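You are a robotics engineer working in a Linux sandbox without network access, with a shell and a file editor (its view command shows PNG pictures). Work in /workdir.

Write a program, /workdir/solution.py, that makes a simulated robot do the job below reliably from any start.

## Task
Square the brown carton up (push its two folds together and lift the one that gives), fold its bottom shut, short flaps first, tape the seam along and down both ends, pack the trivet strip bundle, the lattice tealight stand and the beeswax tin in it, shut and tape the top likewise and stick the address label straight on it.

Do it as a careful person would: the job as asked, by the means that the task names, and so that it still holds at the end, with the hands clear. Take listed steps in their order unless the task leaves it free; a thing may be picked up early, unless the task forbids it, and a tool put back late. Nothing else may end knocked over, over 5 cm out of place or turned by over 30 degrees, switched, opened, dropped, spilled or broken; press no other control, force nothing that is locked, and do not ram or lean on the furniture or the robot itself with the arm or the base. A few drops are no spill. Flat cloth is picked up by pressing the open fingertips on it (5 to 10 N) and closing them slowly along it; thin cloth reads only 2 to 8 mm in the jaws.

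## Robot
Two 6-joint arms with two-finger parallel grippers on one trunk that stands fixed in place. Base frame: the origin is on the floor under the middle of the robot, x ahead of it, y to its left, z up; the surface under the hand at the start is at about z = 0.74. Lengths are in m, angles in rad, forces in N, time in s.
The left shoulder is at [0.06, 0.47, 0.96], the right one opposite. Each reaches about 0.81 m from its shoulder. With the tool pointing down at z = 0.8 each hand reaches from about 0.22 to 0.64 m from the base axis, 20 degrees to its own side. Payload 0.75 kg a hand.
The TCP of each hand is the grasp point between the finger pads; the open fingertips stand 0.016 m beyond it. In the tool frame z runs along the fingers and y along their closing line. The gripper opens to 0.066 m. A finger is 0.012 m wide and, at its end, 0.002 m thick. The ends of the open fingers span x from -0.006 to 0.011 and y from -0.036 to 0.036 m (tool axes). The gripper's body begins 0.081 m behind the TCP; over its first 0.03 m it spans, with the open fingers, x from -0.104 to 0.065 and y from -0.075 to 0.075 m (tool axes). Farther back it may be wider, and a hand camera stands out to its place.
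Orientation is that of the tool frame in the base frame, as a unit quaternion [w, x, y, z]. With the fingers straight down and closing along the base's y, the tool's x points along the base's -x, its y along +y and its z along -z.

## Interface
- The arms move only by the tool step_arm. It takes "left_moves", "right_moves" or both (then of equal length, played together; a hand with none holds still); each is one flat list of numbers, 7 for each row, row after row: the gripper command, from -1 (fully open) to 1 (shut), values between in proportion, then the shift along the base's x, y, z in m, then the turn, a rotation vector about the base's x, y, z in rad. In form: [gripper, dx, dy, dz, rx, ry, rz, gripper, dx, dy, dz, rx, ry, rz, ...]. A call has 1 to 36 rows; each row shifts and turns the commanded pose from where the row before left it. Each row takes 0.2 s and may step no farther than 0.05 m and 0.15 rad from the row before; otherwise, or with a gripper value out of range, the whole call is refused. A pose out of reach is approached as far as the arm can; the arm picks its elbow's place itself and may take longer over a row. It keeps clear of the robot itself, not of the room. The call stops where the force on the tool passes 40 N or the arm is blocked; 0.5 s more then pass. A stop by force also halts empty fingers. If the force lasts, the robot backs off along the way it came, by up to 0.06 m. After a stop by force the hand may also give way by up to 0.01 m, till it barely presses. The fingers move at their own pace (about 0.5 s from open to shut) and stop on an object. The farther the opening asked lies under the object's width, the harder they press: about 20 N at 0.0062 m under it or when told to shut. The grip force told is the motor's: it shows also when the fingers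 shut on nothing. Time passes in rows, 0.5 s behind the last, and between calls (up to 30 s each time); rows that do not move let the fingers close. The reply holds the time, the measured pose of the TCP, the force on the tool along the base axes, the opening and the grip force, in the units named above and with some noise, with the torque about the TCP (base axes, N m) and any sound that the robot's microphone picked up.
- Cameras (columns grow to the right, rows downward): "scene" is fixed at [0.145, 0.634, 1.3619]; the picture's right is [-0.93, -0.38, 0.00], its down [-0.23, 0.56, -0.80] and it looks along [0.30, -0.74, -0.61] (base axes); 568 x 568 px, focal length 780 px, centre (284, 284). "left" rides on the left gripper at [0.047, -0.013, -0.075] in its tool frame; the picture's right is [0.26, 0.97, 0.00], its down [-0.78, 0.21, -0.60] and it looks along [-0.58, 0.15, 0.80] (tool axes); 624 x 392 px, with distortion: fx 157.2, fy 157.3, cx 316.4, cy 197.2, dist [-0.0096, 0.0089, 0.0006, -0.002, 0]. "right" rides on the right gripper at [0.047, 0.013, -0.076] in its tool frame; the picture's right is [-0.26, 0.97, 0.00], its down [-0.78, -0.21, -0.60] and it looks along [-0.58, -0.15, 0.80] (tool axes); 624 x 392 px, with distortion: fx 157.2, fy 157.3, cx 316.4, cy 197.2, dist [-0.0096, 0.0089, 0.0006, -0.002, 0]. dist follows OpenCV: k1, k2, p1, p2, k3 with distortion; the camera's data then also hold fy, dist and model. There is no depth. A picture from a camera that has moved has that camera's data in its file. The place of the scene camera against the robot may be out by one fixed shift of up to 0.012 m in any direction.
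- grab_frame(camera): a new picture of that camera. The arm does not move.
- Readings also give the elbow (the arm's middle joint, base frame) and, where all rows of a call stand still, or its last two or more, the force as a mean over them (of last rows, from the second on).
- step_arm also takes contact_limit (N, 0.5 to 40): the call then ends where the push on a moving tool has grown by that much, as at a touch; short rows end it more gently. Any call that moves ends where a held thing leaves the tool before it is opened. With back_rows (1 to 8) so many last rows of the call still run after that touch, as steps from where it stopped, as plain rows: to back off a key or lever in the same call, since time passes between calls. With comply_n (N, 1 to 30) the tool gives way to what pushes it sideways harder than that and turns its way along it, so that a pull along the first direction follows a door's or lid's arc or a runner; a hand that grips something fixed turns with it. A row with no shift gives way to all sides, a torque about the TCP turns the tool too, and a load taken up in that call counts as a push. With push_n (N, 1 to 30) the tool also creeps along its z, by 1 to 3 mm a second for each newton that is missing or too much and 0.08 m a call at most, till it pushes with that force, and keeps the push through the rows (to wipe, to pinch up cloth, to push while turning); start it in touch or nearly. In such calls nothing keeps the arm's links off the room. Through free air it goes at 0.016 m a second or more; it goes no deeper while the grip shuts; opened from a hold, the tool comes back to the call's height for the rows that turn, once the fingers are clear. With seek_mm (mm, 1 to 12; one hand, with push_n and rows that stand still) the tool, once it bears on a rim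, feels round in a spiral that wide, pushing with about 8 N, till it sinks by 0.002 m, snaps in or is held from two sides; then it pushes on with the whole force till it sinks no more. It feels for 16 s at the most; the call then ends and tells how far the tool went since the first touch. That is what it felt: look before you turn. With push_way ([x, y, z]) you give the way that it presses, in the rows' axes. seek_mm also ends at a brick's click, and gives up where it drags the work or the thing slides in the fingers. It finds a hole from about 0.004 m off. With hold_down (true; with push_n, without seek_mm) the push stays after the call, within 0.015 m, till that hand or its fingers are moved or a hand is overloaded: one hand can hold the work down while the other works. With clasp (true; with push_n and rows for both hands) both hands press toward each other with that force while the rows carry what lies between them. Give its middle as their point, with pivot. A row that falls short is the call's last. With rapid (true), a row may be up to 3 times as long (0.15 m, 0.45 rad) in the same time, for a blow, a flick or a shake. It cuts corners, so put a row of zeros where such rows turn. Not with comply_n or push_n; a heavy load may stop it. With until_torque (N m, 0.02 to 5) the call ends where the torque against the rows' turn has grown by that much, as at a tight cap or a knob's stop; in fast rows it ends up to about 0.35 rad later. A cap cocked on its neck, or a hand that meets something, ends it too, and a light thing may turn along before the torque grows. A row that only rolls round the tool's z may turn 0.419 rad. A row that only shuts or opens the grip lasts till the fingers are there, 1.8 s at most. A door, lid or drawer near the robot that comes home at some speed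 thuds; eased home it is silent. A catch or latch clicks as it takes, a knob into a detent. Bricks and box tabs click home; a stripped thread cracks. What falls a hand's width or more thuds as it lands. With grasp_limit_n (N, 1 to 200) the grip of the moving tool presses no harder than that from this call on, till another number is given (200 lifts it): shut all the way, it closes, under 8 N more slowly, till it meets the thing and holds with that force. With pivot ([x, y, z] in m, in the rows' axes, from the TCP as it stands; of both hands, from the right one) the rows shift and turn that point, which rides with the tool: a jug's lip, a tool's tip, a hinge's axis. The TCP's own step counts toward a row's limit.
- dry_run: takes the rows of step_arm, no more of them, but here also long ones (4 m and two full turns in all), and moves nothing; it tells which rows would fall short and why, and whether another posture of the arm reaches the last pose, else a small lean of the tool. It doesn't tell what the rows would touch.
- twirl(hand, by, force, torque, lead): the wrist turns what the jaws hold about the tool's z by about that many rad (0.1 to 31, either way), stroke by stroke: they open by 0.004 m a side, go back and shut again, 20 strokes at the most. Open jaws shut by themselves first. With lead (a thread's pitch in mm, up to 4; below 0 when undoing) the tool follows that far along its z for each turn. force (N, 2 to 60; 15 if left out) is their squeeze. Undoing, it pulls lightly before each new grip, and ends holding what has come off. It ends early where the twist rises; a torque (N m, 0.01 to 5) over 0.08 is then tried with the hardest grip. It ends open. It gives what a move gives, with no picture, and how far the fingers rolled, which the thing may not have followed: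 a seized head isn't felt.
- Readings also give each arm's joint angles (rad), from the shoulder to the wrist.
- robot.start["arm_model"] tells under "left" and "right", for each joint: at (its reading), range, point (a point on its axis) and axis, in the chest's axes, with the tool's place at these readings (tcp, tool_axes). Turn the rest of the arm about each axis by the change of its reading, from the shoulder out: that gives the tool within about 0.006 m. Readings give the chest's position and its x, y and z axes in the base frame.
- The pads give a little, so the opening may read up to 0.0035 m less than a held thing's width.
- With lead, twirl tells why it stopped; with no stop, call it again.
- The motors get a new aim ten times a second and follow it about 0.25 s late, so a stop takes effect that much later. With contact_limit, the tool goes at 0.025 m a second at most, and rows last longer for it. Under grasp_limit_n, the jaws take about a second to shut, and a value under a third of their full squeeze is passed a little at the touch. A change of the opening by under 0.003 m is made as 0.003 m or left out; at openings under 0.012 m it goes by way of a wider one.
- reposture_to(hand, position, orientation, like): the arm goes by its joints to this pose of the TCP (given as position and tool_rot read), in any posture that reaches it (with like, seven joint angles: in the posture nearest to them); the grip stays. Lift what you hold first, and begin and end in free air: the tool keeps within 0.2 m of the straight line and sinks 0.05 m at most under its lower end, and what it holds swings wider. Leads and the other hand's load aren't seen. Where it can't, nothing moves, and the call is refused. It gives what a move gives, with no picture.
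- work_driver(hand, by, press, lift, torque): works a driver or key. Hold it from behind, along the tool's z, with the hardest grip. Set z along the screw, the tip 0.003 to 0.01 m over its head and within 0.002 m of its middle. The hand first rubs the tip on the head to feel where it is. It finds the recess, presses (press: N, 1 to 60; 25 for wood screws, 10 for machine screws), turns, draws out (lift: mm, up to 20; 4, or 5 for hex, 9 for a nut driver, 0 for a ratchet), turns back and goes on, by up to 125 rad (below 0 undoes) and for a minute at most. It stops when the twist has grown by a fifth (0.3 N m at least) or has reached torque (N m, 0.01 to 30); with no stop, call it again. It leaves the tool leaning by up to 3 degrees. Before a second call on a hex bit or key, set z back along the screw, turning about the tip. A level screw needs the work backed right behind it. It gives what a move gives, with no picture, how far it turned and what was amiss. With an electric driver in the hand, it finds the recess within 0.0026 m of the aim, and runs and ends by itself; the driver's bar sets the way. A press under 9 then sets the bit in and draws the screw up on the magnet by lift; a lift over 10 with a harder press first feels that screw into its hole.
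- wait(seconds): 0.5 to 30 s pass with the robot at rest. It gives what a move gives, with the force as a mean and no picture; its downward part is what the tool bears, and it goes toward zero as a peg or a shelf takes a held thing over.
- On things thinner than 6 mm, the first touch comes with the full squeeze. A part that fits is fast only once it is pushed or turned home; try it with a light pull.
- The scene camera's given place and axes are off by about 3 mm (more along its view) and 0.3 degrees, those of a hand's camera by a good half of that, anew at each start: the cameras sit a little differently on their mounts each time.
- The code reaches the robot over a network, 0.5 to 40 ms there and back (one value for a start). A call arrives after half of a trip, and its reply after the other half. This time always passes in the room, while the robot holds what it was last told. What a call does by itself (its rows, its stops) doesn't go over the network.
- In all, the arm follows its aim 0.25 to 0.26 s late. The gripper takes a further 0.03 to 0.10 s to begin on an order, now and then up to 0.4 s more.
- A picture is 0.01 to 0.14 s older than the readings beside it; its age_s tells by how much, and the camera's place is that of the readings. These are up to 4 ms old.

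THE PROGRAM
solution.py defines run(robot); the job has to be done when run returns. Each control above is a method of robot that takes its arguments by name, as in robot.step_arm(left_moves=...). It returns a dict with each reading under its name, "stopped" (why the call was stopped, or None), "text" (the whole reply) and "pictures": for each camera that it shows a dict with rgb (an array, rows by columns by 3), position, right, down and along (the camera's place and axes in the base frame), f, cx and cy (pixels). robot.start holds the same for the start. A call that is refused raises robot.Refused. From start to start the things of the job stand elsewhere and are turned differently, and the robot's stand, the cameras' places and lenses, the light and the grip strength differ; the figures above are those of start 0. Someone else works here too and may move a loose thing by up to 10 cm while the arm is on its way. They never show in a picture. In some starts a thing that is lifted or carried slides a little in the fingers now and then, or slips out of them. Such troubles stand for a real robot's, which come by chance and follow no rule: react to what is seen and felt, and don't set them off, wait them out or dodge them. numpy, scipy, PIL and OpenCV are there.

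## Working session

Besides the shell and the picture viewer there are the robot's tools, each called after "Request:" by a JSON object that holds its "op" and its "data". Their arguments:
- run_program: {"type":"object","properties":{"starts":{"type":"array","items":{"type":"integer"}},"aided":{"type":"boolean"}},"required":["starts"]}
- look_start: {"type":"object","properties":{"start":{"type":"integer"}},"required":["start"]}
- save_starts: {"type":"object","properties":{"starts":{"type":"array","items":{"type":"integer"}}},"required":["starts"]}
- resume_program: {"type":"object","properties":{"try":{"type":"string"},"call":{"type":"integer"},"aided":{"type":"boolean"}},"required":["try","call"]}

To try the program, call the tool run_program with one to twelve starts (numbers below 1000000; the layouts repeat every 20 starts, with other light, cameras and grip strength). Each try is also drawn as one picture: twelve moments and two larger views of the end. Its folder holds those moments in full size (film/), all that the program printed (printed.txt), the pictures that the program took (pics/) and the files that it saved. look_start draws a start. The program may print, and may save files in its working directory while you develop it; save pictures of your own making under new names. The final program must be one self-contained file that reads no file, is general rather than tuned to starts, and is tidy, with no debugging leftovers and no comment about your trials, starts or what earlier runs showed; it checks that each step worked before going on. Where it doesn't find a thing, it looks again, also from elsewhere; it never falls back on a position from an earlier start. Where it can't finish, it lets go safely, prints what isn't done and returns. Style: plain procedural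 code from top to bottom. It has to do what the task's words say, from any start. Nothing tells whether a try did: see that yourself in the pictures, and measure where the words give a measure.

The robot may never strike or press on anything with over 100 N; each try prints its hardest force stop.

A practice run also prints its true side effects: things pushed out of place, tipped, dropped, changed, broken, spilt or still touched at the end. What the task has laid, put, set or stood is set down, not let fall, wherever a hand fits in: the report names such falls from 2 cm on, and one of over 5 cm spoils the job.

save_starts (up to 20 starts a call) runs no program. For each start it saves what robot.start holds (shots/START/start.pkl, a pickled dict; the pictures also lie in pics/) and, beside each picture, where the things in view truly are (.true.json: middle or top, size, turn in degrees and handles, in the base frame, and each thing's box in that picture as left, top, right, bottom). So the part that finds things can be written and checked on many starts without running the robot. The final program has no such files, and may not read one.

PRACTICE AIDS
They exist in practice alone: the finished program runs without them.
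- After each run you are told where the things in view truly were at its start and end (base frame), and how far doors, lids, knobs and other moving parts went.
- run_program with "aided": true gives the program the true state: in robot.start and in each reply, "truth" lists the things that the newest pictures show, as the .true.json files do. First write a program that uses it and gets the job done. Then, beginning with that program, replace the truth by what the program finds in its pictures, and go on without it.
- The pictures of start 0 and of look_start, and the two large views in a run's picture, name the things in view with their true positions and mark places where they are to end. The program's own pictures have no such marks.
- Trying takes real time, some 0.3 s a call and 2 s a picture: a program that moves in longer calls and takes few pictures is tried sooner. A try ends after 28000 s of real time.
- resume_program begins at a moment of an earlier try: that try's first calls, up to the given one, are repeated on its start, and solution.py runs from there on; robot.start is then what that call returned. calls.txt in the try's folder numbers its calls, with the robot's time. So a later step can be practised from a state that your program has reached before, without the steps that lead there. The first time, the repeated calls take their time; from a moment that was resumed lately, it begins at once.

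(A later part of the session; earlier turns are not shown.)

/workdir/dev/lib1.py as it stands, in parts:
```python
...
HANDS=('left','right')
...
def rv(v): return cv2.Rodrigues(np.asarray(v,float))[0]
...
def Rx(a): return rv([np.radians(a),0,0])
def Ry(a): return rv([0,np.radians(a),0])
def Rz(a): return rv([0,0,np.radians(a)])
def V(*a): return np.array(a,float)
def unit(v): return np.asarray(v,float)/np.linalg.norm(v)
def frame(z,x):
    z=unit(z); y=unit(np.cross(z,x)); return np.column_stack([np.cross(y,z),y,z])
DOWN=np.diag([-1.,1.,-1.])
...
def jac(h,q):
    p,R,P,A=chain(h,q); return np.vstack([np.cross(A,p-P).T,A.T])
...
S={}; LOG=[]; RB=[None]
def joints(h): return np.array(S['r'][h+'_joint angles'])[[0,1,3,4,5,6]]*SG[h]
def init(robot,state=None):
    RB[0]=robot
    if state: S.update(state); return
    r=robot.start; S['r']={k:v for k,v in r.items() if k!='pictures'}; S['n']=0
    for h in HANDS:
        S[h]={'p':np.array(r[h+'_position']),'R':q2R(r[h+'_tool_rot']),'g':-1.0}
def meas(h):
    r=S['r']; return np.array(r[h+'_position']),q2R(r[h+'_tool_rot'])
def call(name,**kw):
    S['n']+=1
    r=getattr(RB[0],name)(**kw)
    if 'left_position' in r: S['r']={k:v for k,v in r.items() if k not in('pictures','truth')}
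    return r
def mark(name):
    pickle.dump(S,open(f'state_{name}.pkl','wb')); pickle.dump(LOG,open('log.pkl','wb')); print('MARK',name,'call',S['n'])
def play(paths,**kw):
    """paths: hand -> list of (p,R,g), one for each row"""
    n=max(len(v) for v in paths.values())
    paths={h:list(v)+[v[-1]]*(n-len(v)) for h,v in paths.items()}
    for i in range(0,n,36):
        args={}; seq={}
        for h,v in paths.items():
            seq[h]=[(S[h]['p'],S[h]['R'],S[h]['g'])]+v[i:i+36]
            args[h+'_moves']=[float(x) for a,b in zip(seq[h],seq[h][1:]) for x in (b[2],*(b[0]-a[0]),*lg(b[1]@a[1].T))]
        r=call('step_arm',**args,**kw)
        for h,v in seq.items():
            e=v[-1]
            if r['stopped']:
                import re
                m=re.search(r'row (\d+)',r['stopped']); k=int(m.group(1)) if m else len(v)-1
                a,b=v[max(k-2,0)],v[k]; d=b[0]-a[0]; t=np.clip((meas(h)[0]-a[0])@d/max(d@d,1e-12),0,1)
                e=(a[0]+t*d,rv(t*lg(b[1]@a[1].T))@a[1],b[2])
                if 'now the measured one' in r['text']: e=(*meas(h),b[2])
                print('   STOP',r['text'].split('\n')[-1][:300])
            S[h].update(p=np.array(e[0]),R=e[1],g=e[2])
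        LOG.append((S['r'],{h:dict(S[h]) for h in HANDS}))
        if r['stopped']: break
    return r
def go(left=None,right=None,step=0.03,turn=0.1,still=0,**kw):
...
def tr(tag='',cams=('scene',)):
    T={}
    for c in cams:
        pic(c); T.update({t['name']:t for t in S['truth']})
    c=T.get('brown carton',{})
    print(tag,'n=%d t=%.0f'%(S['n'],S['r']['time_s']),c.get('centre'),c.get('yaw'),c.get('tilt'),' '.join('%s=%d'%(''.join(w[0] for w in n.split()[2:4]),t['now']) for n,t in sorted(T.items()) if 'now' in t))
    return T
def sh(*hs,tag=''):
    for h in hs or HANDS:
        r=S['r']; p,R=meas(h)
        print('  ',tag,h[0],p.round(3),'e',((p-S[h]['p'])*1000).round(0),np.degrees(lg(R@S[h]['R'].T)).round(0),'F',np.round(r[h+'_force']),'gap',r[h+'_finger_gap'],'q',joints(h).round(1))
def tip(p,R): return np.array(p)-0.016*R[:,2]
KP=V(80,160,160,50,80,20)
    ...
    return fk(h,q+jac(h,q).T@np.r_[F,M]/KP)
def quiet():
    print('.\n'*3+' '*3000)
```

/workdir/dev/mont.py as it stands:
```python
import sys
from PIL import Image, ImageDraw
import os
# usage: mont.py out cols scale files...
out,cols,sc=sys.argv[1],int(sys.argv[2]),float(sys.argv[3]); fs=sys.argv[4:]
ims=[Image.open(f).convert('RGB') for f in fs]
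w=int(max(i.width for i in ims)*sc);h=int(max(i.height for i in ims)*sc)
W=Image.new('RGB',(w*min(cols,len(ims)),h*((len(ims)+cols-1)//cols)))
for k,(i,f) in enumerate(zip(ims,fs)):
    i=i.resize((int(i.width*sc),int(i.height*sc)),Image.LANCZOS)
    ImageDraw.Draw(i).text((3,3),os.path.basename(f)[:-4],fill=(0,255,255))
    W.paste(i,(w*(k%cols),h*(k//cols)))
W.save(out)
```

```bash
cd /workdir; dev/p
```

```text
/workdir/runs/006_start9
    l [ 0.382 -0.014  0.762] e [-4.  7. -1.] [-0.  0.  0.] F [-3.  3.  3.] gap 0.0 q [-0.9  0.8  1.4 -0.8  0.5 -0.2]
    r [ 0.383 -0.416  0.771] e [-2.  2.  8.] [ 1. -0. -0.] F [1. 0. 2.] gap 0.0 q [-0.1  0.4  2.2  0.8  0.8 -0.8]
    l [ 0.384 -0.017  0.756] e [ 3.  2. 20.] [-2. -0.  0.] F [-9. 17. 22.] gap 0.0 q [-0.9  0.8  1.4 -0.9  0.5 -0.2]
    r [ 0.381 -0.416  0.755] e [-1. -0. 10.] [ 1. -0. -1.] F [-5. -3. 15.] gap 0.0 q [-0.2  0.5  2.2  0.9  0.7 -0.9]
    l [ 0.389 -0.033  0.756] e [20. 15. 11.] [-1. -1.  2.] F [-4. 13. 13.] gap 0.0 q [-0.9  0.9  1.4 -0.8  0.5 -0.2]
    r [ 0.382 -0.401  0.755] e [  3. -11.   8.] [ 1. -1. -2.] F [-4. -7.  9.] gap 0.0 q [-0.1  0.5  2.2  0.9  0.7 -0.9]
    l [ 0.389 -0.036  0.756] e [33. 28.  1.] [ 0. -0.  4.] F [-1. 18. 10.] gap 0.0 q [-0.9  0.9  1.3 -0.8  0.5 -0.2]
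    r [ 0.382 -0.4    0.755] e [  7. -23.   7.] [-0. -1. -4.] F [  0. -14.   6.] gap 0.0 q [-0.1  0.5  2.2  0.9  0.7 -0.9]
    l [ 0.389 -0.036  0.756] e [ 46.  43. -10.] [2. 0. 4.] F [-2. 27. 10.] gap 0.0 q [-0.9  0.9  1.3 -0.8  0.5 -0.2]
    r [ 0.382 -0.4    0.755] e [ 12. -36.   6.] [-1. -2. -5.] F [ -5. -21.   8.] gap 0.0 q [-0.1  0.5  2.2  0.9  0.7 -0.9]
push n=9 t=10 [0.385, -0.149, 0.742] -90.0 0 bb=0 bt=0 bw=178 fb=0 ft=0 lb=0 lt=0 lw=2 rb=0 rw=2
    l [ 0.388 -0.036  0.756] e [ 44.  45. -15.] [2. 0. 4.] F [ 1. 23.  8.] gap 0.0 q [-0.9  0.9  1.3 -0.8  0.5 -0.2]
    r [ 0.382 -0.4    0.761] e [ 11. -37.  -1.] [-1. -1. -5.] F [  4. -22.  -5.] gap 0.0 q [-0.1  0.5  2.2  0.9  0.7 -0.8]
5 n=11 t=12 [0.385, -0.15, 0.744] -90.0 1 bb=0 bt=0 bw=178 fb=0 ft=0 lb=0 lt=0 lw=2 rb=0 rw=2
    l [ 0.388 -0.037  0.756] e [ 40.  41. -14.] [2. 0. 4.] F [-1. 25.  6.] gap 0.0 q [-0.9  0.9  1.3 -0.8  0.5 -0.2]
    r [ 0.382 -0.401  0.768] e [ 10. -34.  -1.] [-1. -1. -5.] F [  3. -21.  -5.] gap 0.0 q [-0.1  0.4  2.2  0.9  0.8 -0.8]
8 n=13 t=13 [0.384, -0.15, 0.746] -90.0 2 bb=0 bt=0 bw=178 fb=0 lb=0 lt=0 lw=2 rb=0 rw=2
    l [ 0.388 -0.037  0.756] e [ 36.  38. -12.] [ 2. -0.  3.] F [ 2. 19.  6.] gap 0.0 q [-0.9  0.9  1.3 -0.8  0.5 -0.2]
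    r [ 0.383 -0.4    0.778] e [ 10. -33.  -0.] [-1. -1. -5.] F [  3. -19.  -4.] gap 0.0 q [-0.1  0.4  2.2  0.8  0.8 -0.8]
12 n=15 t=15 [0.385, -0.15, 0.749] -90.0 4 bb=0 bt=0 bw=178 fb=0 lb=0 lt=0 lw=2 rb=0 rw=2
    l [ 0.387 -0.037  0.756] e [25. 26. -5.] [ 1. -0.  2.] F [ 2. 14.  6.] gap 0.0 q [-0.9  0.9  1.3 -0.8  0.5 -0.2]
    r [ 0.382 -0.399  0.795] e [  6. -27.  -1.] [-0. -1. -4.] F [  3. -15.  -4.] gap 0.0 q [-0.1  0.4  2.2  0.8  0.8 -0.7]
20 n=17 t=16 [0.384, -0.15, 0.754] -90.0 7 bb=0 bt=0 bw=178 fb=0 lb=0 lt=0 lw=2 rb=0 rw=2
    l [ 0.387 -0.037  0.756] e [16. 14.  3.] [-0. -1.  1.] F [-1. 10.  8.] gap 0.0 q [-0.9  0.9  1.3 -0.8  0.5 -0.2]
    r [ 0.384 -0.396  0.818] e [  4. -24.   1.] [-1. -0. -3.] F [  1. -15.  -4.] gap 0.0 q [-0.1  0.3  2.2  0.8  0.8 -0.6]
30 n=19 t=18 [0.385, -0.149, 0.761] -89.0 10 bb=0 bt=0 bw=178 fb=0 lb=0 lt=0 lw=2 rb=0 rw=2
    l [ 0.388 -0.036  0.756] e [12. 10.  5.] [-0. -1.  1.] F [ 0.  8. 11.] gap 0.0 q [-0.9  0.9  1.3 -0.8  0.5 -0.2]
    r [ 0.388 -0.389  0.845] e [  7. -36.  -1.] [-1. -0. -4.] F [ -1. -22.   0.] gap 0.0 q [-0.1  0.2  2.2  0.7  0.9 -0.5]
45 n=21 t=21 [0.386, -0.146, 0.769] -89.0 15 bb=0 bt=0 bw=178 fb=0 lb=0 lt=0 lw=2 rb=0 rw=2
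    l [ 0.391 -0.03   0.756] e [14. 14.  6.] [-0. -1.  1.] F [-3. 16. 14.] gap 0.0 q [-0.9  0.9  1.4 -0.8  0.5 -0.2]
    r [ 0.397 -0.375  0.87 ] e [ 15. -50.   2.] [-1. -2. -6.] F [ -2. -29.   6.] gap 0.0 q [-0.   0.1  2.2  0.7  0.9 -0.4]
60 n=23 t=23 [0.391, -0.138, 0.776] -88.0 19 bb=0 bt=0 bw=178 fb=0 lb=0 lt=0 lw=2 rb=0 rw=2
   STOP stopped in row 3 (right hand): the arm was blocked; the commanded pose is now the measured one
   STOP stopped in row 3 (right hand): the arm was blocked; the commanded pose is now the measured one
    l [ 0.391 -0.03   0.756] e [0. 0. 0.] [0. 0. 0.] F [-2.  4.  4.] gap 0.0 q [-0.9  0.9  1.4 -0.8  0.5 -0.2]
    r [ 0.399 -0.375  0.872] e [0. 0. 0.] [0. 0. 0.] F [ 2. -0.  1.] gap 0.0 q [ 0.   0.1  2.2  0.7  0.9 -0.4]
75 n=25 t=24 [0.392, -0.138, 0.777] -87.0 20 bb=0 bt=0 bw=178 fb=0 lb=0 lt=0 lw=2 rb=0 rw=2
   STOP stopped in row 17 (right hand): the arm was blocked; the commanded pose is now the measured one
   STOP stopped in row 17 (right hand): the arm was blocked; the commanded pose is now the measured one
    l [ 0.409 -0.015  0.756] e [0. 0. 0.] [0. 0. 0.] F [-2.  2.  2.] gap 0.0 q [-0.8  0.9  1.4 -0.8  0.6 -0.2]
    r [ 0.41  -0.358  0.88 ] e [0. 0. 0.] [0. 0. 0.] F [2. 0. 1.] gap 0.0 q [ 0.1  0.1  2.1  0.6  0.8 -0.2]
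90 n=27 t=28 [0.408, -0.123, 0.779] -88.0 21 bb=0 bt=0 bw=178 fb=0 lb=0 lt=0 lw=2 rb=0 rw=2
MARK a call 27
```

```bash
cd /workdir; cat >> dev/lib1.py <<'EOF'
def settle(tg,tol=0.001,n=4,mask=(1,1,1)):
    """tg: hand -> wanted measured position"""
    for i in range(n):
        e={h:(np.array(p)-meas(h)[0])*mask for h,p in tg.items()}
        if max(np.abs(v).max() for v in e.values())<tol: break
        go(**{h:(S[h]['p']+v,) for h,v in e.items()},step=0.01)
def touch(h,d,limit=5):
    go(**{h:(S[h]['p']+d,)},contact_limit=limit,step=0.004); return meas(h)[0]
def spring(h,F):
    """shift and turn of the command that adds the push F"""
    q=joints(h); J=jac(h,q); return J@(J.T@np.r_[F,0,0,0]/KP)
def load(base,F,dp={},**kw):
    tg={}
    for h,f in F.items():
        d=spring(h,np.array(f,float)); tg[h]=(base[h][0]+d[:3]+dp.get(h,0),rv(d[3:])@base[h][1])
    return go(**tg,**kw)
def cmd(): return {h:(S[h]['p'].copy(),S[h]['R'].copy()) for h in HANDS}
EOF
cat > solution.py <<'EOF'
import sys; sys.path.insert(0,'/workdir/dev')
from lib1 import *
def run(robot):
    init(robot)
    c=V(0.298,-0.205,0); Y=Rz(3); u=Y@V(0,-1,0)
    A=c-0.105*u; C=c+0.245*u; Z=V(0,0,1)
    RL=Y@Rx(-40)@DOWN; RR=Y@Rx(40)@DOWN
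    go(left=(tip(A-0.02*u+0.85*Z,RL),RL,1),right=(tip(C+0.02*u+0.85*Z,RR),RR,1))
    go(left=(tip(A-0.015*u+0.755*Z,RL),),right=(tip(C+0.015*u+0.755*Z,RR),)); sh()
    zl=touch('left',-0.04*Z)[2]; zr=touch('right',-0.04*Z)[2]; print(zl,zr); sh()
    for hl,hr in ((0.0005,0.006),(0.002,0.008),(0.0005,0.004)):
        pl=tip(A-0.008*u,RL); pl[2]=zl+hl; pr=tip(C+0.008*u,RR); pr[2]=zr+hr
        settle({'left':pl+0.003*Z,'right':pr},n=2)
        settle({'left':pl,'right':pr},tol=0.0006); sh()
        b=cmd(); dp={'left':0.008*u,'right':-0.008*u}
        for F in (4,12,20,26):
            load(b,{'left':F*u,'right':-F*u},dp,step=0.005); sh(tag=F)
        tr('push',('scene','right'))
        dp['right']=dp['right']+0.012*Z
        load(b,{'left':F*u,'right':-F*u},dp,step=0.002,still=3); sh()
        T=tr('lift',('scene','right'))
        if T['brown carton left wall']['now']>3.5: break
        dp['right']=dp['right']-0.012*Z
        load(b,{'left':F*u,'right':-F*u},dp,step=0.003)
        go(left=b['left'],right=b['right'],step=0.01)
    S['b']=b
    mark('a')
    quiet()
EOF
```

```text
(no output)
```

Request:
{"op": "run_program", "data": {"starts": [8], "aided": true}}

```text
start 8: the program ran to its end; ended at 44 s after 36 calls; force stops 3, the hardest at 44 N; side effects: order carton is still touched; order carton right is still touched; order carton back is still touched; picture: runs/007_start8/film.png
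truly, at the start (base frame, m): brown carton middle [0.298, -0.205, 0.742], turned -87.0 degrees; trivet strip bundle middle [0.428, 0.003, 0.749], turned 106.0 degrees; brown carton inside top [0.253, -0.208, 0.813], turned -87.0 degrees; lattice tealight stand middle [0.494, -0.18, 0.76], turned 123.0 degrees; beeswax tin middle [0.302, 0.051, 0.75], turned -141.0 degrees; address label middle [0.527, 0.112, 0.815], turned -86.0 degrees; brown carton back top flap middle [0.392, -0.34, 0.751], turned to 0.0 degrees (shut 90.0, open 0.0); brown carton back wall middle [0.306, -0.345, 0.751], turned to 178.0 degrees (shut 90.0, open 0.0); brown carton front top flap middle [0.384, -0.2, 0.742], turned to 0.0 degrees (shut 90.0, open 0.0); brown carton back bottom flap middle [0.22, -0.35, 0.751], turned to 0.0 degrees (shut 90.0, open 0.0); brown carton left wall middle [0.296, -0.17, 0.748], turned to 2.0 degrees (shut 90.0, open 0.0); brown carton left top flap middle [0.378, -0.165, 0.748], turned to 0.0 degrees (shut 90.0, open 0.0); brown carton left bottom flap middle [0.214, -0.175, 0.748], turned to 0.0 degrees (shut 90.0, open 0.0); leaflet middle [0.699, -0.241, 0.873], turned -92.0 degrees; brown carton front bottom flap middle [0.212, -0.21, 0.742], turned to 0.0 degrees (shut 90.0, open 0.0); label feeder middle [0.553, 0.114, 0.777], turned -86.0 degrees
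truly, at the end (base frame, m): brown carton middle [0.358, -0.204, 0.744], turned -103.0 degrees; trivet strip bundle middle [0.428, 0.003, 0.749], turned 106.0 degrees; brown carton inside top [0.314, -0.196, 0.816], turned -103.0 degrees; lattice tealight stand middle [0.524, -0.187, 0.76], turned 124.0 degrees; beeswax tin middle [0.311, 0.059, 0.75], turned -137.0 degrees; address label middle [0.527, 0.112, 0.815], turned -86.0 degrees; brown carton right wall middle [0.319, -0.375, 0.751], turned to 8.2 degrees (shut 90.0, open 0.0); brown carton left bottom flap middle [0.285, -0.151, 0.758], turned to 0.0 degrees (shut 90.0, open 0.0); brown carton left wall middle [0.366, -0.17, 0.758], turned to 8.2 degrees (shut 90.0, open 0.0); brown carton right bottom flap middle [0.239, -0.357, 0.751], turned to 0.0 degrees (shut 90.0, open 0.0); brown carton back wall middle [0.327, -0.34, 0.765], turned to 171.8 degrees (shut 90.0, open 0.0); brown carton front bottom flap middle [0.274, -0.185, 0.744], turned to 0.1 degrees (shut 90.0, open 0.0); brown carton back bottom flap middle [0.243, -0.321, 0.765], turned to 0.0 degrees (shut 90.0, open 0.0); brown carton back top flap middle [0.411, -0.359, 0.765], turned to -0.0 degrees (shut 90.0, open 0.0); brown carton left top flap middle [0.446, -0.188, 0.758], turned to -0.1 degrees (shut 90.0, open 0.0); brown carton front top flap middle [0.442, -0.224, 0.744], turned to 0.6 degrees (shut 90.0, open 0.0)
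truly, parts that move: brown carton back top flap turns from 90 (shut) to 0 (open) degrees: 0 at the start, 0 to 0 on the way, -0 at the end; brown carton back wall turns from 90 (shut) to 0 (open) degrees: 178 at the start, 171.8 to 178 on the way, 171.8 at the end; brown carton front top flap turns from 90 (shut) to 0 (open) degrees: 0 at the start, 0 to 0.6 on the way, 0.6 at the end; brown carton back bottom flap turns from 90 (shut) to 0 (open) degrees: 0 at the start, 0 to 0 on the way, 0 at the end; brown carton left wall turns from 90 (shut) to 0 (open) degrees: 2 at the start, 2 to 8.2 on the way, 8.2 at the end; brown carton left top flap turns from 90 (shut) to 0 (open) degrees: 0 at the start, -0.1 to 0 on the way, -0.1 at the end; brown carton left bottom flap turns from 90 (shut) to 0 (open) degrees: 0 at the start, 0 to 0 on the way, 0 at the end; brown carton front bottom flap turns from 90 (shut) to 0 (open) degrees: 0 at the start, 0 to 0.1 on the way, 0.1 at the end
```

```bash
cd /workdir; dev/p
```

```text
/workdir/runs/007_start8
    l [ 0.288 -0.069  0.77 ] e [-3.  6.  3.] [-0.  0.  1.] F [-1.  4.  5.] gap 0.0 q [-1.1  0.8  1.6 -1.1  0.3 -0.1]
    r [ 0.312 -0.477  0.773] e [-0. -2.  6.] [ 0. -1. -1.] F [-0. -1.  3.] gap 0.0 q [-0.5  0.4  2.3  0.8  0.9 -1.2]
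   STOP stopped in row 8 (left hand): the force on the tool changed by as much as was asked; the commanded pose now lies on the row's line, as far along as the tool got
   STOP stopped in row 8 (right hand): the force on the tool changed by as much as was asked; the commanded pose now lies on the row's line, as far along as the tool got
0.7522 0.7553
    l [ 0.289 -0.069  0.752] e [-2.  6.  6.] [ 0. -0.  0.] F [-1.  1. -1.] gap 0.0 q [-1.1  0.8  1.6 -1.2  0.3 -0.1]
    r [ 0.31  -0.476  0.755] e [-3. -1. 10.] [ 1. -0. -1.] F [ 2. -2.  0.] gap 0.0 q [-0.5  0.5  2.3  0.8  0.9 -1.2]
    l [ 0.293 -0.083  0.754] e [-4.  3. 10.] [-0. -0.  0.] F [ 0. -2.  2.] gap 0.0 q [-1.1  0.8  1.5 -1.1  0.3 -0.2]
    r [ 0.312 -0.467  0.762] e [-1.  1. 10.] [ 0. -0. -1.] F [2. 0. 1.] gap 0.0 q [-0.5  0.5  2.3  0.8  0.9 -1.2]
   4 l [ 0.297 -0.088  0.755] e [ 3. 12.  5.] [ 1. -0.  1.] F [-5. 10.  6.] gap 0.0 q [-1.1  0.9  1.5 -1.   0.3 -0.2]
   4 r [ 0.309 -0.46   0.761] e [-1. -6.  9.] [-0. -0. -2.] F [ 4. -6. -1.] gap 0.0 q [-0.4  0.5  2.4  0.9  0.9 -1.2]
   12 l [ 0.298 -0.089  0.756] e [11. 23. -5.] [2. 0. 2.] F [-4. 19.  4.] gap 0.0 q [-1.1  0.9  1.5 -1.   0.3 -0.2]
   12 r [ 0.309 -0.46   0.761] e [  4. -16.   8.] [-1. -1. -3.] F [  3. -13.   0.] gap 0.0 q [-0.4  0.5  2.4  0.9  0.9 -1.2]
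   20 l [ 0.302 -0.089  0.756] e [ 22.  35. -16.] [4. 0. 2.] F [-6. 31.  6.] gap 0.0 q [-1.1  0.9  1.4 -1.   0.3 -0.2]
   20 r [ 0.308 -0.46   0.761] e [  9. -28.   8.] [-3. -2. -5.] F [  3. -24.  -1.] gap 0.0 q [-0.4  0.5  2.4  0.8  0.9 -1.2]
   STOP stopped in row 3 (left hand): the force on the tool passed its limit at 40 N (the readings are from after the stop); the commanded pose is now the measured one
   STOP stopped in row 3 (left hand): the force on the tool passed its limit at 40 N (the readings are from after the stop); the commanded pose is now the measured one
   26 l [ 0.304 -0.089  0.757] e [0. 0. 0.] [0. 0. 0.] F [-0.  1. -1.] gap 0.0 q [-1.1  0.9  1.4 -1.   0.3 -0.2]
   26 r [ 0.308 -0.46   0.762] e [0. 0. 0.] [0. 0. 0.] F [-1.  1.  1.] gap 0.0 q [-0.4  0.5  2.4  0.8  0.9 -1.2]
push n=16 t=18 [0.304, -0.202, 0.743] -89.0 1 bb=0 bt=0 bw=177 fb=0 ft=0 lb=0 lt=0 lw=2 rb=0 rw=2
   STOP stopped in row 29 (left hand): the force on the tool passed its limit at 40 N (the readings are from after the stop); the commanded pose is now the measured one
   STOP stopped in row 29 (left hand): the force on the tool passed its limit at 40 N (the readings are from after the stop); the commanded pose is now the measured one
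    l [ 0.313 -0.092  0.755] e [0. 0. 0.] [0. 0. 0.] F [-1.  2.  2.] gap 0.0 q [-1.1  0.9  1.4 -1.   0.3 -0.3]
    r [ 0.307 -0.462  0.762] e [0. 0. 0.] [0. 0. 0.] F [-1.  0.  1.] gap 0.0 q [-0.4  0.5  2.4  0.8  0.9 -1.2]
lift n=19 t=25 [0.31, -0.204, 0.742] -90.0 0 bb=0 bt=0 bw=177 fb=0 ft=0 lb=0 lt=0 lw=2 rb=0 rw=2
   STOP stopped in row 20 (right hand): the force on the tool passed its limit at 44 N (the readings are from after the stop); the commanded pose is now the measured one
   STOP stopped in row 20 (right hand): the force on the tool passed its limit at 44 N (the readings are from after the stop); the commanded pose is now the measured one
    l [ 0.297 -0.08   0.751] e [-20. -10.  11.] [-1.  0. -2.] F [-11.  15.  15.] gap 0.0 q [-1.1  0.9  1.5 -1.1  0.4 -0.1]
    r [ 0.312 -0.467  0.762] e [ 0. -1. -3.] [-0.  0. -0.] F [ 4. -3. -5.] gap 0.0 q [-0.4  0.5  2.3  0.8  0.9 -1.2]
   4 l [ 0.312 -0.084  0.752] e [-1. -0.  6.] [-0. -0. -0.] F [-6. 11.  8.] gap 0.0 q [-1.   0.9  1.4 -1.1  0.3 -0.1]
   4 r [ 0.31  -0.458  0.763] e [ 2. -6. -3.] [-1. -0. -1.] F [ 2. -6. -6.] gap 0.0 q [-0.4  0.5  2.4  0.8  0.9 -1.2]
   12 l [ 0.313 -0.084  0.752] e [ 9. 12. -6.] [1. 0. 1.] F [-6. 19.  7.] gap 0.0 q [-1.   0.9  1.4 -1.1  0.3 -0.1]
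   12 r [ 0.31  -0.458  0.763] e [  6. -16.  -3.] [-2. -1. -2.] F [  2. -13.  -4.] gap 0.0 q [-0.4  0.5  2.4  0.8  0.9 -1.2]
   20 l [ 0.32  -0.083  0.752] e [ 24.  26. -17.] [2. 0. 2.] F [-5. 26.  6.] gap 0.0 q [-1.   0.9  1.4 -1.1  0.3 -0.1]
   20 r [ 0.307 -0.456  0.764] e [  9. -25.  -3.] [-3. -2. -3.] F [  3. -22.  -4.] gap 0.0 q [-0.4  0.5  2.4  0.8  0.9 -1.2]
   26 l [ 0.33  -0.082  0.755] e [ 42.  37. -23.] [3. 0. 4.] F [-4. 32.  8.] gap 0.0 q [-1.   0.9  1.4 -1.1  0.3 -0.2]
   26 r [ 0.305 -0.454  0.765] e [ 11. -31.  -3.] [-3. -2. -4.] F [ -2. -26.  -2.] gap 0.0 q [-0.4  0.5  2.4  0.8  0.9 -1.2]
push n=33 t=42 [0.356, -0.204, 0.744] -102.0 1 bb=0 bt=0 bw=176 fb=0 ft=0 lb=0 lt=0 lw=3 rb=0 rw=3
    l [ 0.333 -0.083  0.755] e [ 46.  38. -22.] [ 3. -0.  4.] F [-1. 25.  5.] gap 0.0 q [-1.   0.9  1.4 -1.1  0.3 -0.2]
    r [ 0.304 -0.453  0.775] e [ 10. -29.  -5.] [-3. -2. -3.] F [ -1. -26.  -4.] gap 0.0 q [-0.4  0.4  2.4  0.8  0.9 -1.2]
lift n=36 t=44 [0.358, -0.204, 0.744] -103.0 1 bb=0 bt=0 bw=171 fb=0 ft=0 lb=0 lt=0 lw=8 rb=0 rw=8
MARK a call 36
```

```bash
cd /workdir
cat > solution.py <<'EOF'
import sys; sys.path.insert(0,'/workdir/dev')
from lib1 import *
def run(robot):
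    init(robot,pickle.load(open('/workdir/runs/007_start8/state_a.pkl','rb')))
    Z=V(0,0,1)
    pl,RL=meas('left'); pr,RR=meas('right')
    b={'left':(pl-0.004*Z,RL),'right':(pr-0.003*Z,RR)}
    u=unit((pr-pl)*[1,1,0]); a0=np.radians(8)
    for a,F in ((12,16),(20,10),(35,7),(50,6),(70,5),(90,5),(100,5)):
        a=np.radians(a); d=0.14*((np.cos(a)-np.cos(a0))*u+(np.sin(a)-np.sin(a0))*Z)
        w=unit(pr+d-pl)
        load(b,{'left':F*w-3*Z,'right':-F*w},{'right':d},step=0.006); sh()
        tr(np.degrees(a))
    mark('a')
    go(right=(meas('right')[0]+0.09*u+0.02*Z,),step=0.01); tr('rel',('scene','right'))
    call('wait',seconds=10); tr('10s')
    quiet()
EOF
```

```text
(no output)
```

Request:
{"op": "resume_program", "data": {"try": "007_start8", "call": 36, "aided": true}}

```text
start 8: the program ran to its end; ended at 71 s after 19 calls; force stops 4, the hardest at 44 N; side effects: none; picture: runs/008_start8/film.png
truly, at the start (base frame, m): brown carton middle [0.298, -0.205, 0.742], turned -87.0 degrees; trivet strip bundle middle [0.428, 0.003, 0.749], turned 106.0 degrees; brown carton inside top [0.253, -0.208, 0.813], turned -87.0 degrees; lattice tealight stand middle [0.494, -0.18, 0.76], turned 123.0 degrees; beeswax tin middle [0.302, 0.051, 0.75], turned -141.0 degrees; address label middle [0.527, 0.112, 0.815], turned -86.0 degrees; brown carton back top flap middle [0.392, -0.34, 0.751], turned to 0.0 degrees (shut 90.0, open 0.0); brown carton back wall middle [0.306, -0.345, 0.751], turned to 178.0 degrees (shut 90.0, open 0.0); brown carton front top flap middle [0.384, -0.2, 0.742], turned to 0.0 degrees (shut 90.0, open 0.0); brown carton back bottom flap middle [0.22, -0.35, 0.751], turned to 0.0 degrees (shut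 90.0, open 0.0); brown carton left wall middle [0.296, -0.17, 0.748], turned to 2.0 degrees (shut 90.0, open 0.0); brown carton left top flap middle [0.378, -0.165, 0.748], turned to 0.0 degrees (shut 90.0, open 0.0); brown carton left bottom flap middle [0.214, -0.175, 0.748], turned to 0.0 degrees (shut 90.0, open 0.0); leaflet middle [0.699, -0.241, 0.873], turned -92.0 degrees; brown carton front bottom flap middle [0.212, -0.21, 0.742], turned to 0.0 degrees (shut 90.0, open 0.0); label feeder middle [0.553, 0.114, 0.777], turned -86.0 degrees
truly, at the end (base frame, m): brown carton middle [0.363, -0.203, 0.742], turned -102.0 degrees; trivet strip bundle middle [0.428, 0.003, 0.749], turned 106.0 degrees; brown carton inside top [0.319, -0.194, 0.814], turned -102.0 degrees; lattice tealight stand middle [0.527, -0.188, 0.76], turned 124.0 degrees; beeswax tin middle [0.311, 0.059, 0.75], turned -137.0 degrees; address label middle [0.527, 0.112, 0.815], turned -86.0 degrees; brown carton left bottom flap middle [0.293, -0.134, 0.791], turned to 2.8 degrees (shut 90.0, open 0.0); brown carton left wall middle [0.373, -0.15, 0.792], turned to 41.7 degrees (shut 90.0, open 0.0); brown carton back wall middle [0.341, -0.305, 0.839], turned to 138.3 degrees (shut 90.0, open 0.0); brown carton front bottom flap middle [0.278, -0.185, 0.742], turned to -0.1 degrees (shut 90.0, open 0.0); brown carton right wall middle [0.331, -0.358, 0.789], turned to 41.7 degrees (shut 90.0, open 0.0); brown carton back bottom flap middle [0.257, -0.287, 0.839], turned to 0.0 degrees (shut 90.0, open 0.0); brown carton left top flap middle [0.454, -0.166, 0.792], turned to -0.1 degrees (shut 90.0, open 0.0); brown carton right bottom flap middle [0.25, -0.341, 0.789], turned to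 0.0 degrees (shut 90.0, open 0.0); brown carton back top flap middle [0.426, -0.322, 0.839], turned to -0.0 degrees (shut 90.0, open 0.0); brown carton front top flap middle [0.447, -0.22, 0.742], turned to 0.6 degrees (shut 90.0, open 0.0)
truly, parts that move: brown carton back top flap turns from 90 (shut) to 0 (open) degrees: 0 at the start, 0 to 0 on the way, -0 at the end; brown carton back wall turns from 90 (shut) to 0 (open) degrees: 178 at the start, 86.2 to 178 on the way, 138.3 at the end; brown carton front top flap turns from 90 (shut) to 0 (open) degrees: 0 at the start, 0 to 0.6 on the way, 0.6 at the end; brown carton back bottom flap turns from 90 (shut) to 0 (open) degrees: 0 at the start, 0 to 0 on the way, 0 at the end; brown carton left wall turns from 90 (shut) to 0 (open) degrees: 2 at the start, 2 to 93.8 on the way, 41.7 at the end; brown carton left top flap turns from 90 (shut) to 0 (open) degrees: 0 at the start, -0.1 to 0 on the way, -0.1 at the end; brown carton left bottom flap turns from 90 (shut) to 0 (open) degrees: 0 at the start, 0 to 7.6 on the way, 2.8 at the end; brown carton front bottom flap turns from 90 (shut) to 0 (open) degrees: 0 at the start, -0.1 to 2 on the way, -0.1 at the end
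```

```bash
cd /workdir; dev/p
```

```text
/workdir/runs/008_start8
    l [ 0.335 -0.082  0.753] e [ 31.  27. -14.] [2. 0. 3.] F [-5. 22.  5.] gap 0.0 q [-1.   0.9  1.4 -1.1  0.3 -0.1]
    r [ 0.302 -0.452  0.78 ] e [  5. -20.  -4.] [-2. -1. -2.] F [ -0. -17.  -3.] gap 0.0 q [-0.4  0.4  2.4  0.8  0.9 -1.1]
12.000000000000002 n=38 t=46 [0.358, -0.204, 0.743] -103.0 0 bb=0 bt=0 bw=170 fb=0 ft=0 lb=0 lt=0 lw=9 rb=0 rw=9
    l [ 0.335 -0.082  0.752] e [20. 16. -7.] [1. 0. 2.] F [-2. 15.  4.] gap 0.0 q [-1.   0.9  1.4 -1.1  0.3 -0.1]
    r [ 0.305 -0.448  0.798] e [  5. -14.  -3.] [-1. -1. -2.] F [  2. -13.  -5.] gap 0.0 q [-0.4  0.3  2.4  0.8  1.  -1.1]
20.0 n=40 t=47 [0.359, -0.204, 0.742] -103.0 0 bb=0 bt=0 bw=162 fb=0 ft=0 lb=0 lt=0 lw=17 rb=0 rw=17
    l [ 0.335 -0.082  0.752] e [15. 11. -3.] [ 1. -0.  1.] F [-0.  6.  0.] gap 0.0 q [-1.   0.9  1.4 -1.1  0.3 -0.1]
    r [ 0.307 -0.433  0.831] e [  5. -12.  -2.] [-1. -0. -2.] F [  3. -12.  -2.] gap 0.0 q [-0.3  0.2  2.4  0.8  1.  -1. ]
35.0 n=42 t=49 [0.359, -0.205, 0.742] -103.0 0 bb=0 bt=0 bw=148 fb=0 ft=0 lb=0 lt=0 lw=31 rb=0 rw=31
    l [ 0.335 -0.082  0.752] e [13. 10. -3.] [ 1. -0.  1.] F [-2. 11.  3.] gap 0.0 q [-1.   0.9  1.4 -1.1  0.3 -0.1]
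    r [ 0.31  -0.411  0.859] e [  5. -13.  -1.] [-1. -1. -2.] F [  3. -14.   5.] gap 0.0 q [-0.3  0.1  2.4  0.8  1.1 -0.8]
50.0 n=44 t=51 [0.359, -0.204, 0.742] -103.0 0 bb=0 bt=0 bw=134 fb=0 lb=0 lt=0 lw=45 rb=0 rt=0 rw=45
    l [ 0.337 -0.081  0.752] e [12.  9. -3.] [ 0. -0.  1.] F [2. 6. 3.] gap 0.0 q [-1.   0.9  1.4 -1.1  0.3 -0.1]
    r [ 0.319 -0.371  0.888] e [ 10. -13.   5.] [-0. -1. -3.] F [  2. -11.  13.] gap 0.0 q [-0.1  0.   2.4  0.8  1.1 -0.7]
70.0 n=46 t=53 [0.359, -0.205, 0.743] -104.0 0 bb=0 bt=0 bw=113 fb=0 lb=4 lt=0 lw=66 rb=0 rt=0 rw=66
    l [ 0.337 -0.081  0.752] e [12.  9. -4.] [ 1. -0.  1.] F [-2.  9.  4.] gap 0.0 q [-1.   0.9  1.4 -1.1  0.3 -0.1]
    r [ 0.325 -0.315  0.902] e [13. -5. 11.] [ 1. -2. -2.] F [ 2. -4. 17.] gap 0.0 q [ 0.1 -0.   2.4  0.9  1.  -0.6]
90.0 n=48 t=55 [0.358, -0.206, 0.745] -104.0 2 bb=0 bt=0 bw=88 fb=2 lb=5 lt=0 lw=91 rb=0 rt=0 rw=91
   STOP stopped in row 5 (right hand): the force on the tool passed its limit at 40 N (the readings are from after the stop); the commanded pose is now the measured one
   STOP stopped in row 5 (right hand): the force on the tool passed its limit at 40 N (the readings are from after the stop); the commanded pose is now the measured one
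    l [ 0.338 -0.079  0.752] e [0. 0. 0.] [0. 0. 0.] F [-1.  3.  2.] gap 0.0 q [-1.   0.9  1.4 -1.1  0.3 -0.1]
    r [ 0.332 -0.311  0.902] e [0. 0. 0.] [0. 0. 0.] F [ 0. -4.  3.] gap 0.0 q [ 0.1 -0.   2.3  0.9  1.  -0.5]
100.0 n=50 t=57 [0.358, -0.207, 0.743] -103.0 1 bb=0 bt=0 bw=86 fb=1 lb=7 lt=0 lw=93 rb=0 rt=0 rw=93
MARK a call 50
rel n=53 t=60 [0.363, -0.203, 0.742] -102.0 0 bb=0 bt=0 bw=138 fb=0 ft=0 lb=2 lt=0 lw=41 rb=0 rw=41
10s n=55 t=70 [0.363, -0.203, 0.742] -102.0 0 bb=0 bt=0 bw=138 fb=0 ft=0 lb=2 lt=0 lw=41 rb=0 rw=41
```

```bash
cd /workdir
P=runs/008_start8/pics; ls $P/*.png | xargs -n1 basename | tr '\n' ' '; python3 dev/mont.py /tmp/a.png 3 1.0 $(ls $P/*.png | tail -4 | head -3)
```

```text
044_right.png 046_scene.png 048_scene.png 050_scene.png 052_scene.png 054_scene.png 056_scene.png 058_scene.png 060_scene.png 061_right.png 064_scene.png 
```

View /tmp/a.png

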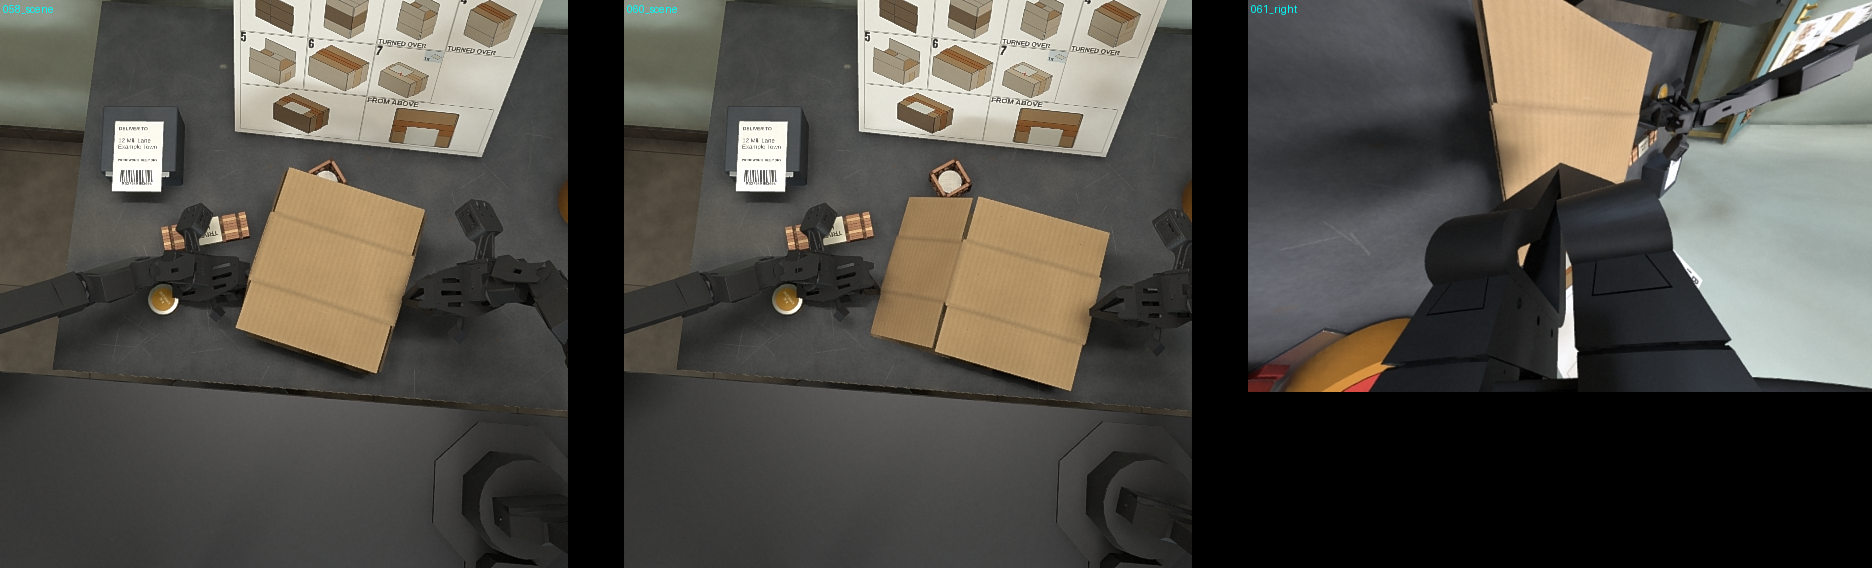

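```bash
cd /workdir; tail -22 runs/008_start8/calls.txt | tr '\n' ';'; python3 - <<'EOF'
s=open('/workdir/dev/lib1.py').read()
s=s.replace("""def call(name,**kw):
    S['n']+=1
""","""def snap():
    with open('states.pkl','ab') as f: pickle.dump(S,f)
def restore(robot,run,n):
    import glob
    with open(glob.glob(f'/workdir/runs/{run:03d}_*')[0]+'/states.pkl','rb') as f:
        while True:
            try: s=pickle.load(f)
            except EOFError: break
            if s['n']==n: got=s
    init(robot,got)
def call(name,**kw):
    snap(); S['n']+=1
""").replace("""def quiet():
""","""def quiet():
    snap(); pickle.dump(LOG,open('log.pkl','wb'))
""").replace("print('   STOP',r['text'].split('\\n')[-1][:300])","print('   STOP',S['n'],r['text'].split('\\n')[-1][11:90]) if h==list(seq)[0] else 0")
open('/workdir/dev/lib1.py','w').write(s)
EOF
cat > solution.py <<'EOF'
import sys; sys.path.insert(0,'/workdir/dev')
from lib1 import *
def run(robot):
    S0=pickle.load(open('/workdir/runs/008_start8/state_a.pkl','rb'))
    r,c=pickle.load(open('/workdir/runs/008_start8/log.pkl','rb'))[5]
    S0.update(c); S0['r']=r; S0['n']=48
    init(robot,S0); Z=V(0,0,1)
    Y=Rz(-14); u=Y@V(0,-1,0); v=Y@V(1,0,0)
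    go(left=(meas('left')[0]-0.04*u+0.06*Z,)); go(left=(V(0.3,0.15,0.95),)); tr('left away')
    pr,RR=meas('right'); b={'right':(pr-0.003*Z,RR)}
    a0=np.radians(91)
    for a in (110,130,150):
        a=np.radians(a); d=0.14*((np.cos(a)-np.cos(a0))*u+(np.sin(a)-np.sin(a0))*Z)
        load(b,{'right':-3*u-4*Z},{'right':d},step=0.008); sh('right')
        tr(round(np.degrees(a)))
    for a in (130,110,90,70):
        a=np.radians(a); d=0.14*((np.cos(a)-np.cos(a0))*u+(np.sin(a)-np.sin(a0))*Z)
        go(right=(pr+d+0.01*Z,),step=0.008); tr(round(np.degrees(a)))
    go(right=(S['right']['p']+0.05*u+0.03*Z,),step=0.01); tr('rel',('scene','right'))
    quiet()
EOF
```

```text
34 44.3 s step_arm;35 44.3 s grab_frame;36 44.4 s grab_frame;37 45.9 s step_arm;38 45.9 s grab_frame;39 47.3 s step_arm;40 47.3 s grab_frame;41 49.1 s step_arm;42 49.1 s grab_frame;43 50.9 s step_arm;44 50.9 s grab_frame;45 53.1 s step_arm;46 53.1 s grab_frame;47 55.3 s step_arm;48 55.3 s grab_frame;49 57.2 s step_arm;50 57.3 s grab_frame;51 59.8 s step_arm;52 59.9 s grab_frame;53 59.9 s grab_frame;54 70.5 s wait;55 70.5 s grab_frame;
```

Request:
{"op": "resume_program", "data": {"try": "008_start8", "call": 48, "aided": true}}

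```text
start 8: the program ran to its end; ended at 74 s after 20 calls; force stops 1, the hardest at 40 N; side effects: none; picture: runs/009_start8/film.png
truly, at the start (base frame, m): brown carton middle [0.298, -0.205, 0.742], turned -87.0 degrees; trivet strip bundle middle [0.428, 0.003, 0.749], turned 106.0 degrees; brown carton inside top [0.253, -0.208, 0.813], turned -87.0 degrees; lattice tealight stand middle [0.494, -0.18, 0.76], turned 123.0 degrees; beeswax tin middle [0.302, 0.051, 0.75], turned -141.0 degrees; address label middle [0.527, 0.112, 0.815], turned -86.0 degrees; brown carton back top flap middle [0.392, -0.34, 0.751], turned to 0.0 degrees (shut 90.0, open 0.0); brown carton back wall middle [0.306, -0.345, 0.751], turned to 178.0 degrees (shut 90.0, open 0.0); brown carton front top flap middle [0.384, -0.2, 0.742], turned to 0.0 degrees (shut 90.0, open 0.0); brown carton back bottom flap middle [0.22, -0.35, 0.751], turned to 0.0 degrees (shut 90.0, open 0.0); brown carton left wall middle [0.296, -0.17, 0.748], turned to 2.0 degrees (shut 90.0, open 0.0); brown carton left top flap middle [0.378, -0.165, 0.748], turned to 0.0 degrees (shut 90.0, open 0.0); brown carton left bottom flap middle [0.214, -0.175, 0.748], turned to 0.0 degrees (shut 90.0, open 0.0); leaflet middle [0.699, -0.241, 0.873], turned -92.0 degrees; brown carton front bottom flap middle [0.212, -0.21, 0.742], turned to 0.0 degrees (shut 90.0, open 0.0); label feeder middle [0.553, 0.114, 0.777], turned -86.0 degrees
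truly, at the end (base frame, m): trivet strip bundle middle [0.428, 0.004, 0.749], turned 106.0 degrees; brown carton inside top [0.324, -0.169, 0.813], turned -104.0 degrees; lattice tealight stand middle [0.53, -0.188, 0.76], turned 123.0 degrees; beeswax tin middle [0.311, 0.059, 0.75], turned -137.0 degrees; address label middle [0.527, 0.112, 0.815], turned -86.0 degrees; brown carton right wall middle [0.339, -0.291, 0.813], turned to 83.7 degrees (shut 90.0, open 0.0); brown carton right bottom flap middle [0.259, -0.271, 0.813], turned to 0.0 degrees (shut 90.0, open 0.0); brown carton right top flap middle [0.419, -0.311, 0.813], turned to 0.5 degrees (shut 90.0, open 0.0); brown carton back wall middle [0.364, -0.195, 0.885], turned to 96.3 degrees (shut 90.0, open 0.0); brown carton back bottom flap middle [0.28, -0.174, 0.885], turned to 0.0 degrees (shut 90.0, open 0.0); brown carton back top flap middle [0.447, -0.216, 0.885], turned to -0.0 degrees (shut 90.0, open 0.0); brown carton left bottom flap middle [0.312, -0.064, 0.813], turned to 1.4 degrees (shut 90.0, open 0.0); brown carton left wall middle [0.392, -0.084, 0.813], turned to 83.7 degrees (shut 90.0, open 0.0); brown carton front bottom flap middle [0.284, -0.159, 0.743], turned to 1.3 degrees (shut 90.0, open 0.0); label feeder middle [0.553, 0.114, 0.777], turned -86.0 degrees; brown carton left top flap middle [0.472, -0.104, 0.813], turned to -0.1 degrees (shut 90.0, open 0.0)
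truly, parts that move: brown carton back top flap turns from 90 (shut) to 0 (open) degrees: 0 at the start, 0 to 0 on the way, -0 at the end; brown carton back wall turns from 90 (shut) to 0 (open) degrees: 178 at the start, 45 to 178 on the way, 96.3 at the end; brown carton front top flap turns from 90 (shut) to 0 (open) degrees: 0 at the start, 0 to 0.6 on the way, 0.6 at the end; brown carton back bottom flap turns from 90 (shut) to 0 (open) degrees: 0 at the start, 0 to 0 on the way, 0 at the end; brown carton left wall turns from 90 (shut) to 0 (open) degrees: 2 at the start, 2 to 135 on the way, 83.7 at the end; brown carton left top flap turns from 90 (shut) to 0 (open) degrees: 0 at the start, -0.1 to 0 on the way, -0.1 at the end; brown carton left bottom flap turns from 90 (shut) to 0 (open) degrees: 0 at the start, 0 to 5.7 on the way, 1.4 at the end; brown carton front bottom flap turns from 90 (shut) to 0 (open) degrees: 0 at the start, 0 to 2 on the way, 1.3 at the end
```

```bash
cd /workdir; dev/p
```

```text
/workdir/runs/009_start8
left away n=51 t=59 None None None bb=0 bt=0 bw=89 fb=1 lb=1 lt=0 lw=90 rb=0 rt=0 rw=90
    r [ 0.338 -0.269  0.894] e [ 5. -2.  5.] [ 0. -1. -1.] F [-2. -2.  8.] gap 0.0 q [ 0.2  0.1  2.3  1.   0.9 -0.5]
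110 n=53 t=61 None None None bb=0 bt=0 bw=69 fb=1 ft=0 lb=1 lt=0 lw=110 rb=0 rt=0 rw=110
    r [ 0.343 -0.231  0.864] e [ 0. -4. -0.] [-1.  0. -1.] F [-3. -2.  4.] gap 0.0 q [ 0.4  0.2  2.3  1.1  0.8 -0.5]
130 n=55 t=63 None None None bb=0 bt=0 bw=45 fb=1 ft=0 lb=1 lt=0 lw=134 rb=0 rt=0 rw=134
   STOP 56 row 7 (right hand): the force on the tool passed its limit at 40 N (the reading
    r [ 0.362 -0.2    0.862] e [0. 0. 0.] [0. 0. 0.] F [ 3.  2. -1.] gap 0.0 q [ 0.4  0.3  2.2  1.2  0.7 -0.6]
150 n=57 t=65 None None None bb=0 bt=0 bw=45 fb=1 ft=0 lb=1 lt=0 lw=135 rb=0 rt=0 rw=135
130 n=59 t=66 [0.367, -0.182, 0.742] -104.0 0 bb=0 bt=0 bw=59 fb=1 ft=0 lb=1 lw=120 rb=0 rt=0 rw=120
110 n=61 t=68 None None None bb=0 bt=0 bw=81 fb=1 ft=0 lb=1 lt=0 lw=98 rb=0 rt=0 rw=98
90 n=63 t=70 None None None bb=0 bt=0 bw=96 fb=1 lb=1 lt=0 lw=83 rb=0 rt=0 rw=83
70 n=65 t=72 None None None bb=0 bt=0 bw=96 fb=1 lb=1 lt=0 lw=83 rb=0 rt=0 rw=83
rel n=68 t=74 None None None bb=0 bt=0 bw=96 fb=1 lb=1 lt=0 lw=83 rb=0 rt=0 rw=83
```

```bash
cd /workdir
cat > solution.py <<'EOF'
import sys; sys.path.insert(0,'/workdir/dev')
from lib1 import *
def run(robot):
    restore(robot,9,68); Z=V(0,0,1)
    Y=Rz(-14); u=Y@V(0,-1,0); v=Y@V(1,0,0)
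    H=V(0.364,-0.195,0.885)-0.0505*v
    go(right=(S['right']['p']+0.1*Z,))
    # left holds top
    RL=Y@Rx(-45)@DOWN
    go(left=(tip(H+0.05*v-0.06*u+0.04*Z,RL),RL,1)); touch('left',-0.06*Z,3); go(left=(S['left']['p']-0.004*Z,))
    RR=frame(Rz(-14)@V(0.35,0.9,-0.35),-v)
    def at(a,r=0.05,off=0.008):
        a=np.radians(a); return tip(H+0.06*u+r*(-v*np.cos(a)-Z*np.sin(a))+off*(Z*np.cos(a)-v*np.sin(a)),RR)
    go(right=(at(0,off=0.05),RR,1)); tr('above'); sh()
    for amax in (45,90,125):
        play({'right':[(at(a),RR,1) for a in range(0,amax+1,5)]}); tr('fold %d'%amax); sh('right')
        play({'right':[(at(a),RR,1) for a in range(amax,-11,-5)]}); tr('rel')
    go(right=(at(0,off=0.1),)); go(left=(S['left']['p']+0.1*Z,)); go(left=(V(0.3,0.2,1.0),DOWN))
    go(right=(V(0.42,-0.62,0.95),Ry(20)@DOWN,-1)); T=tr('gun',('right',)); print(T.get('red tape gun'))
    quiet()
EOF
```

```text
(no output)
```

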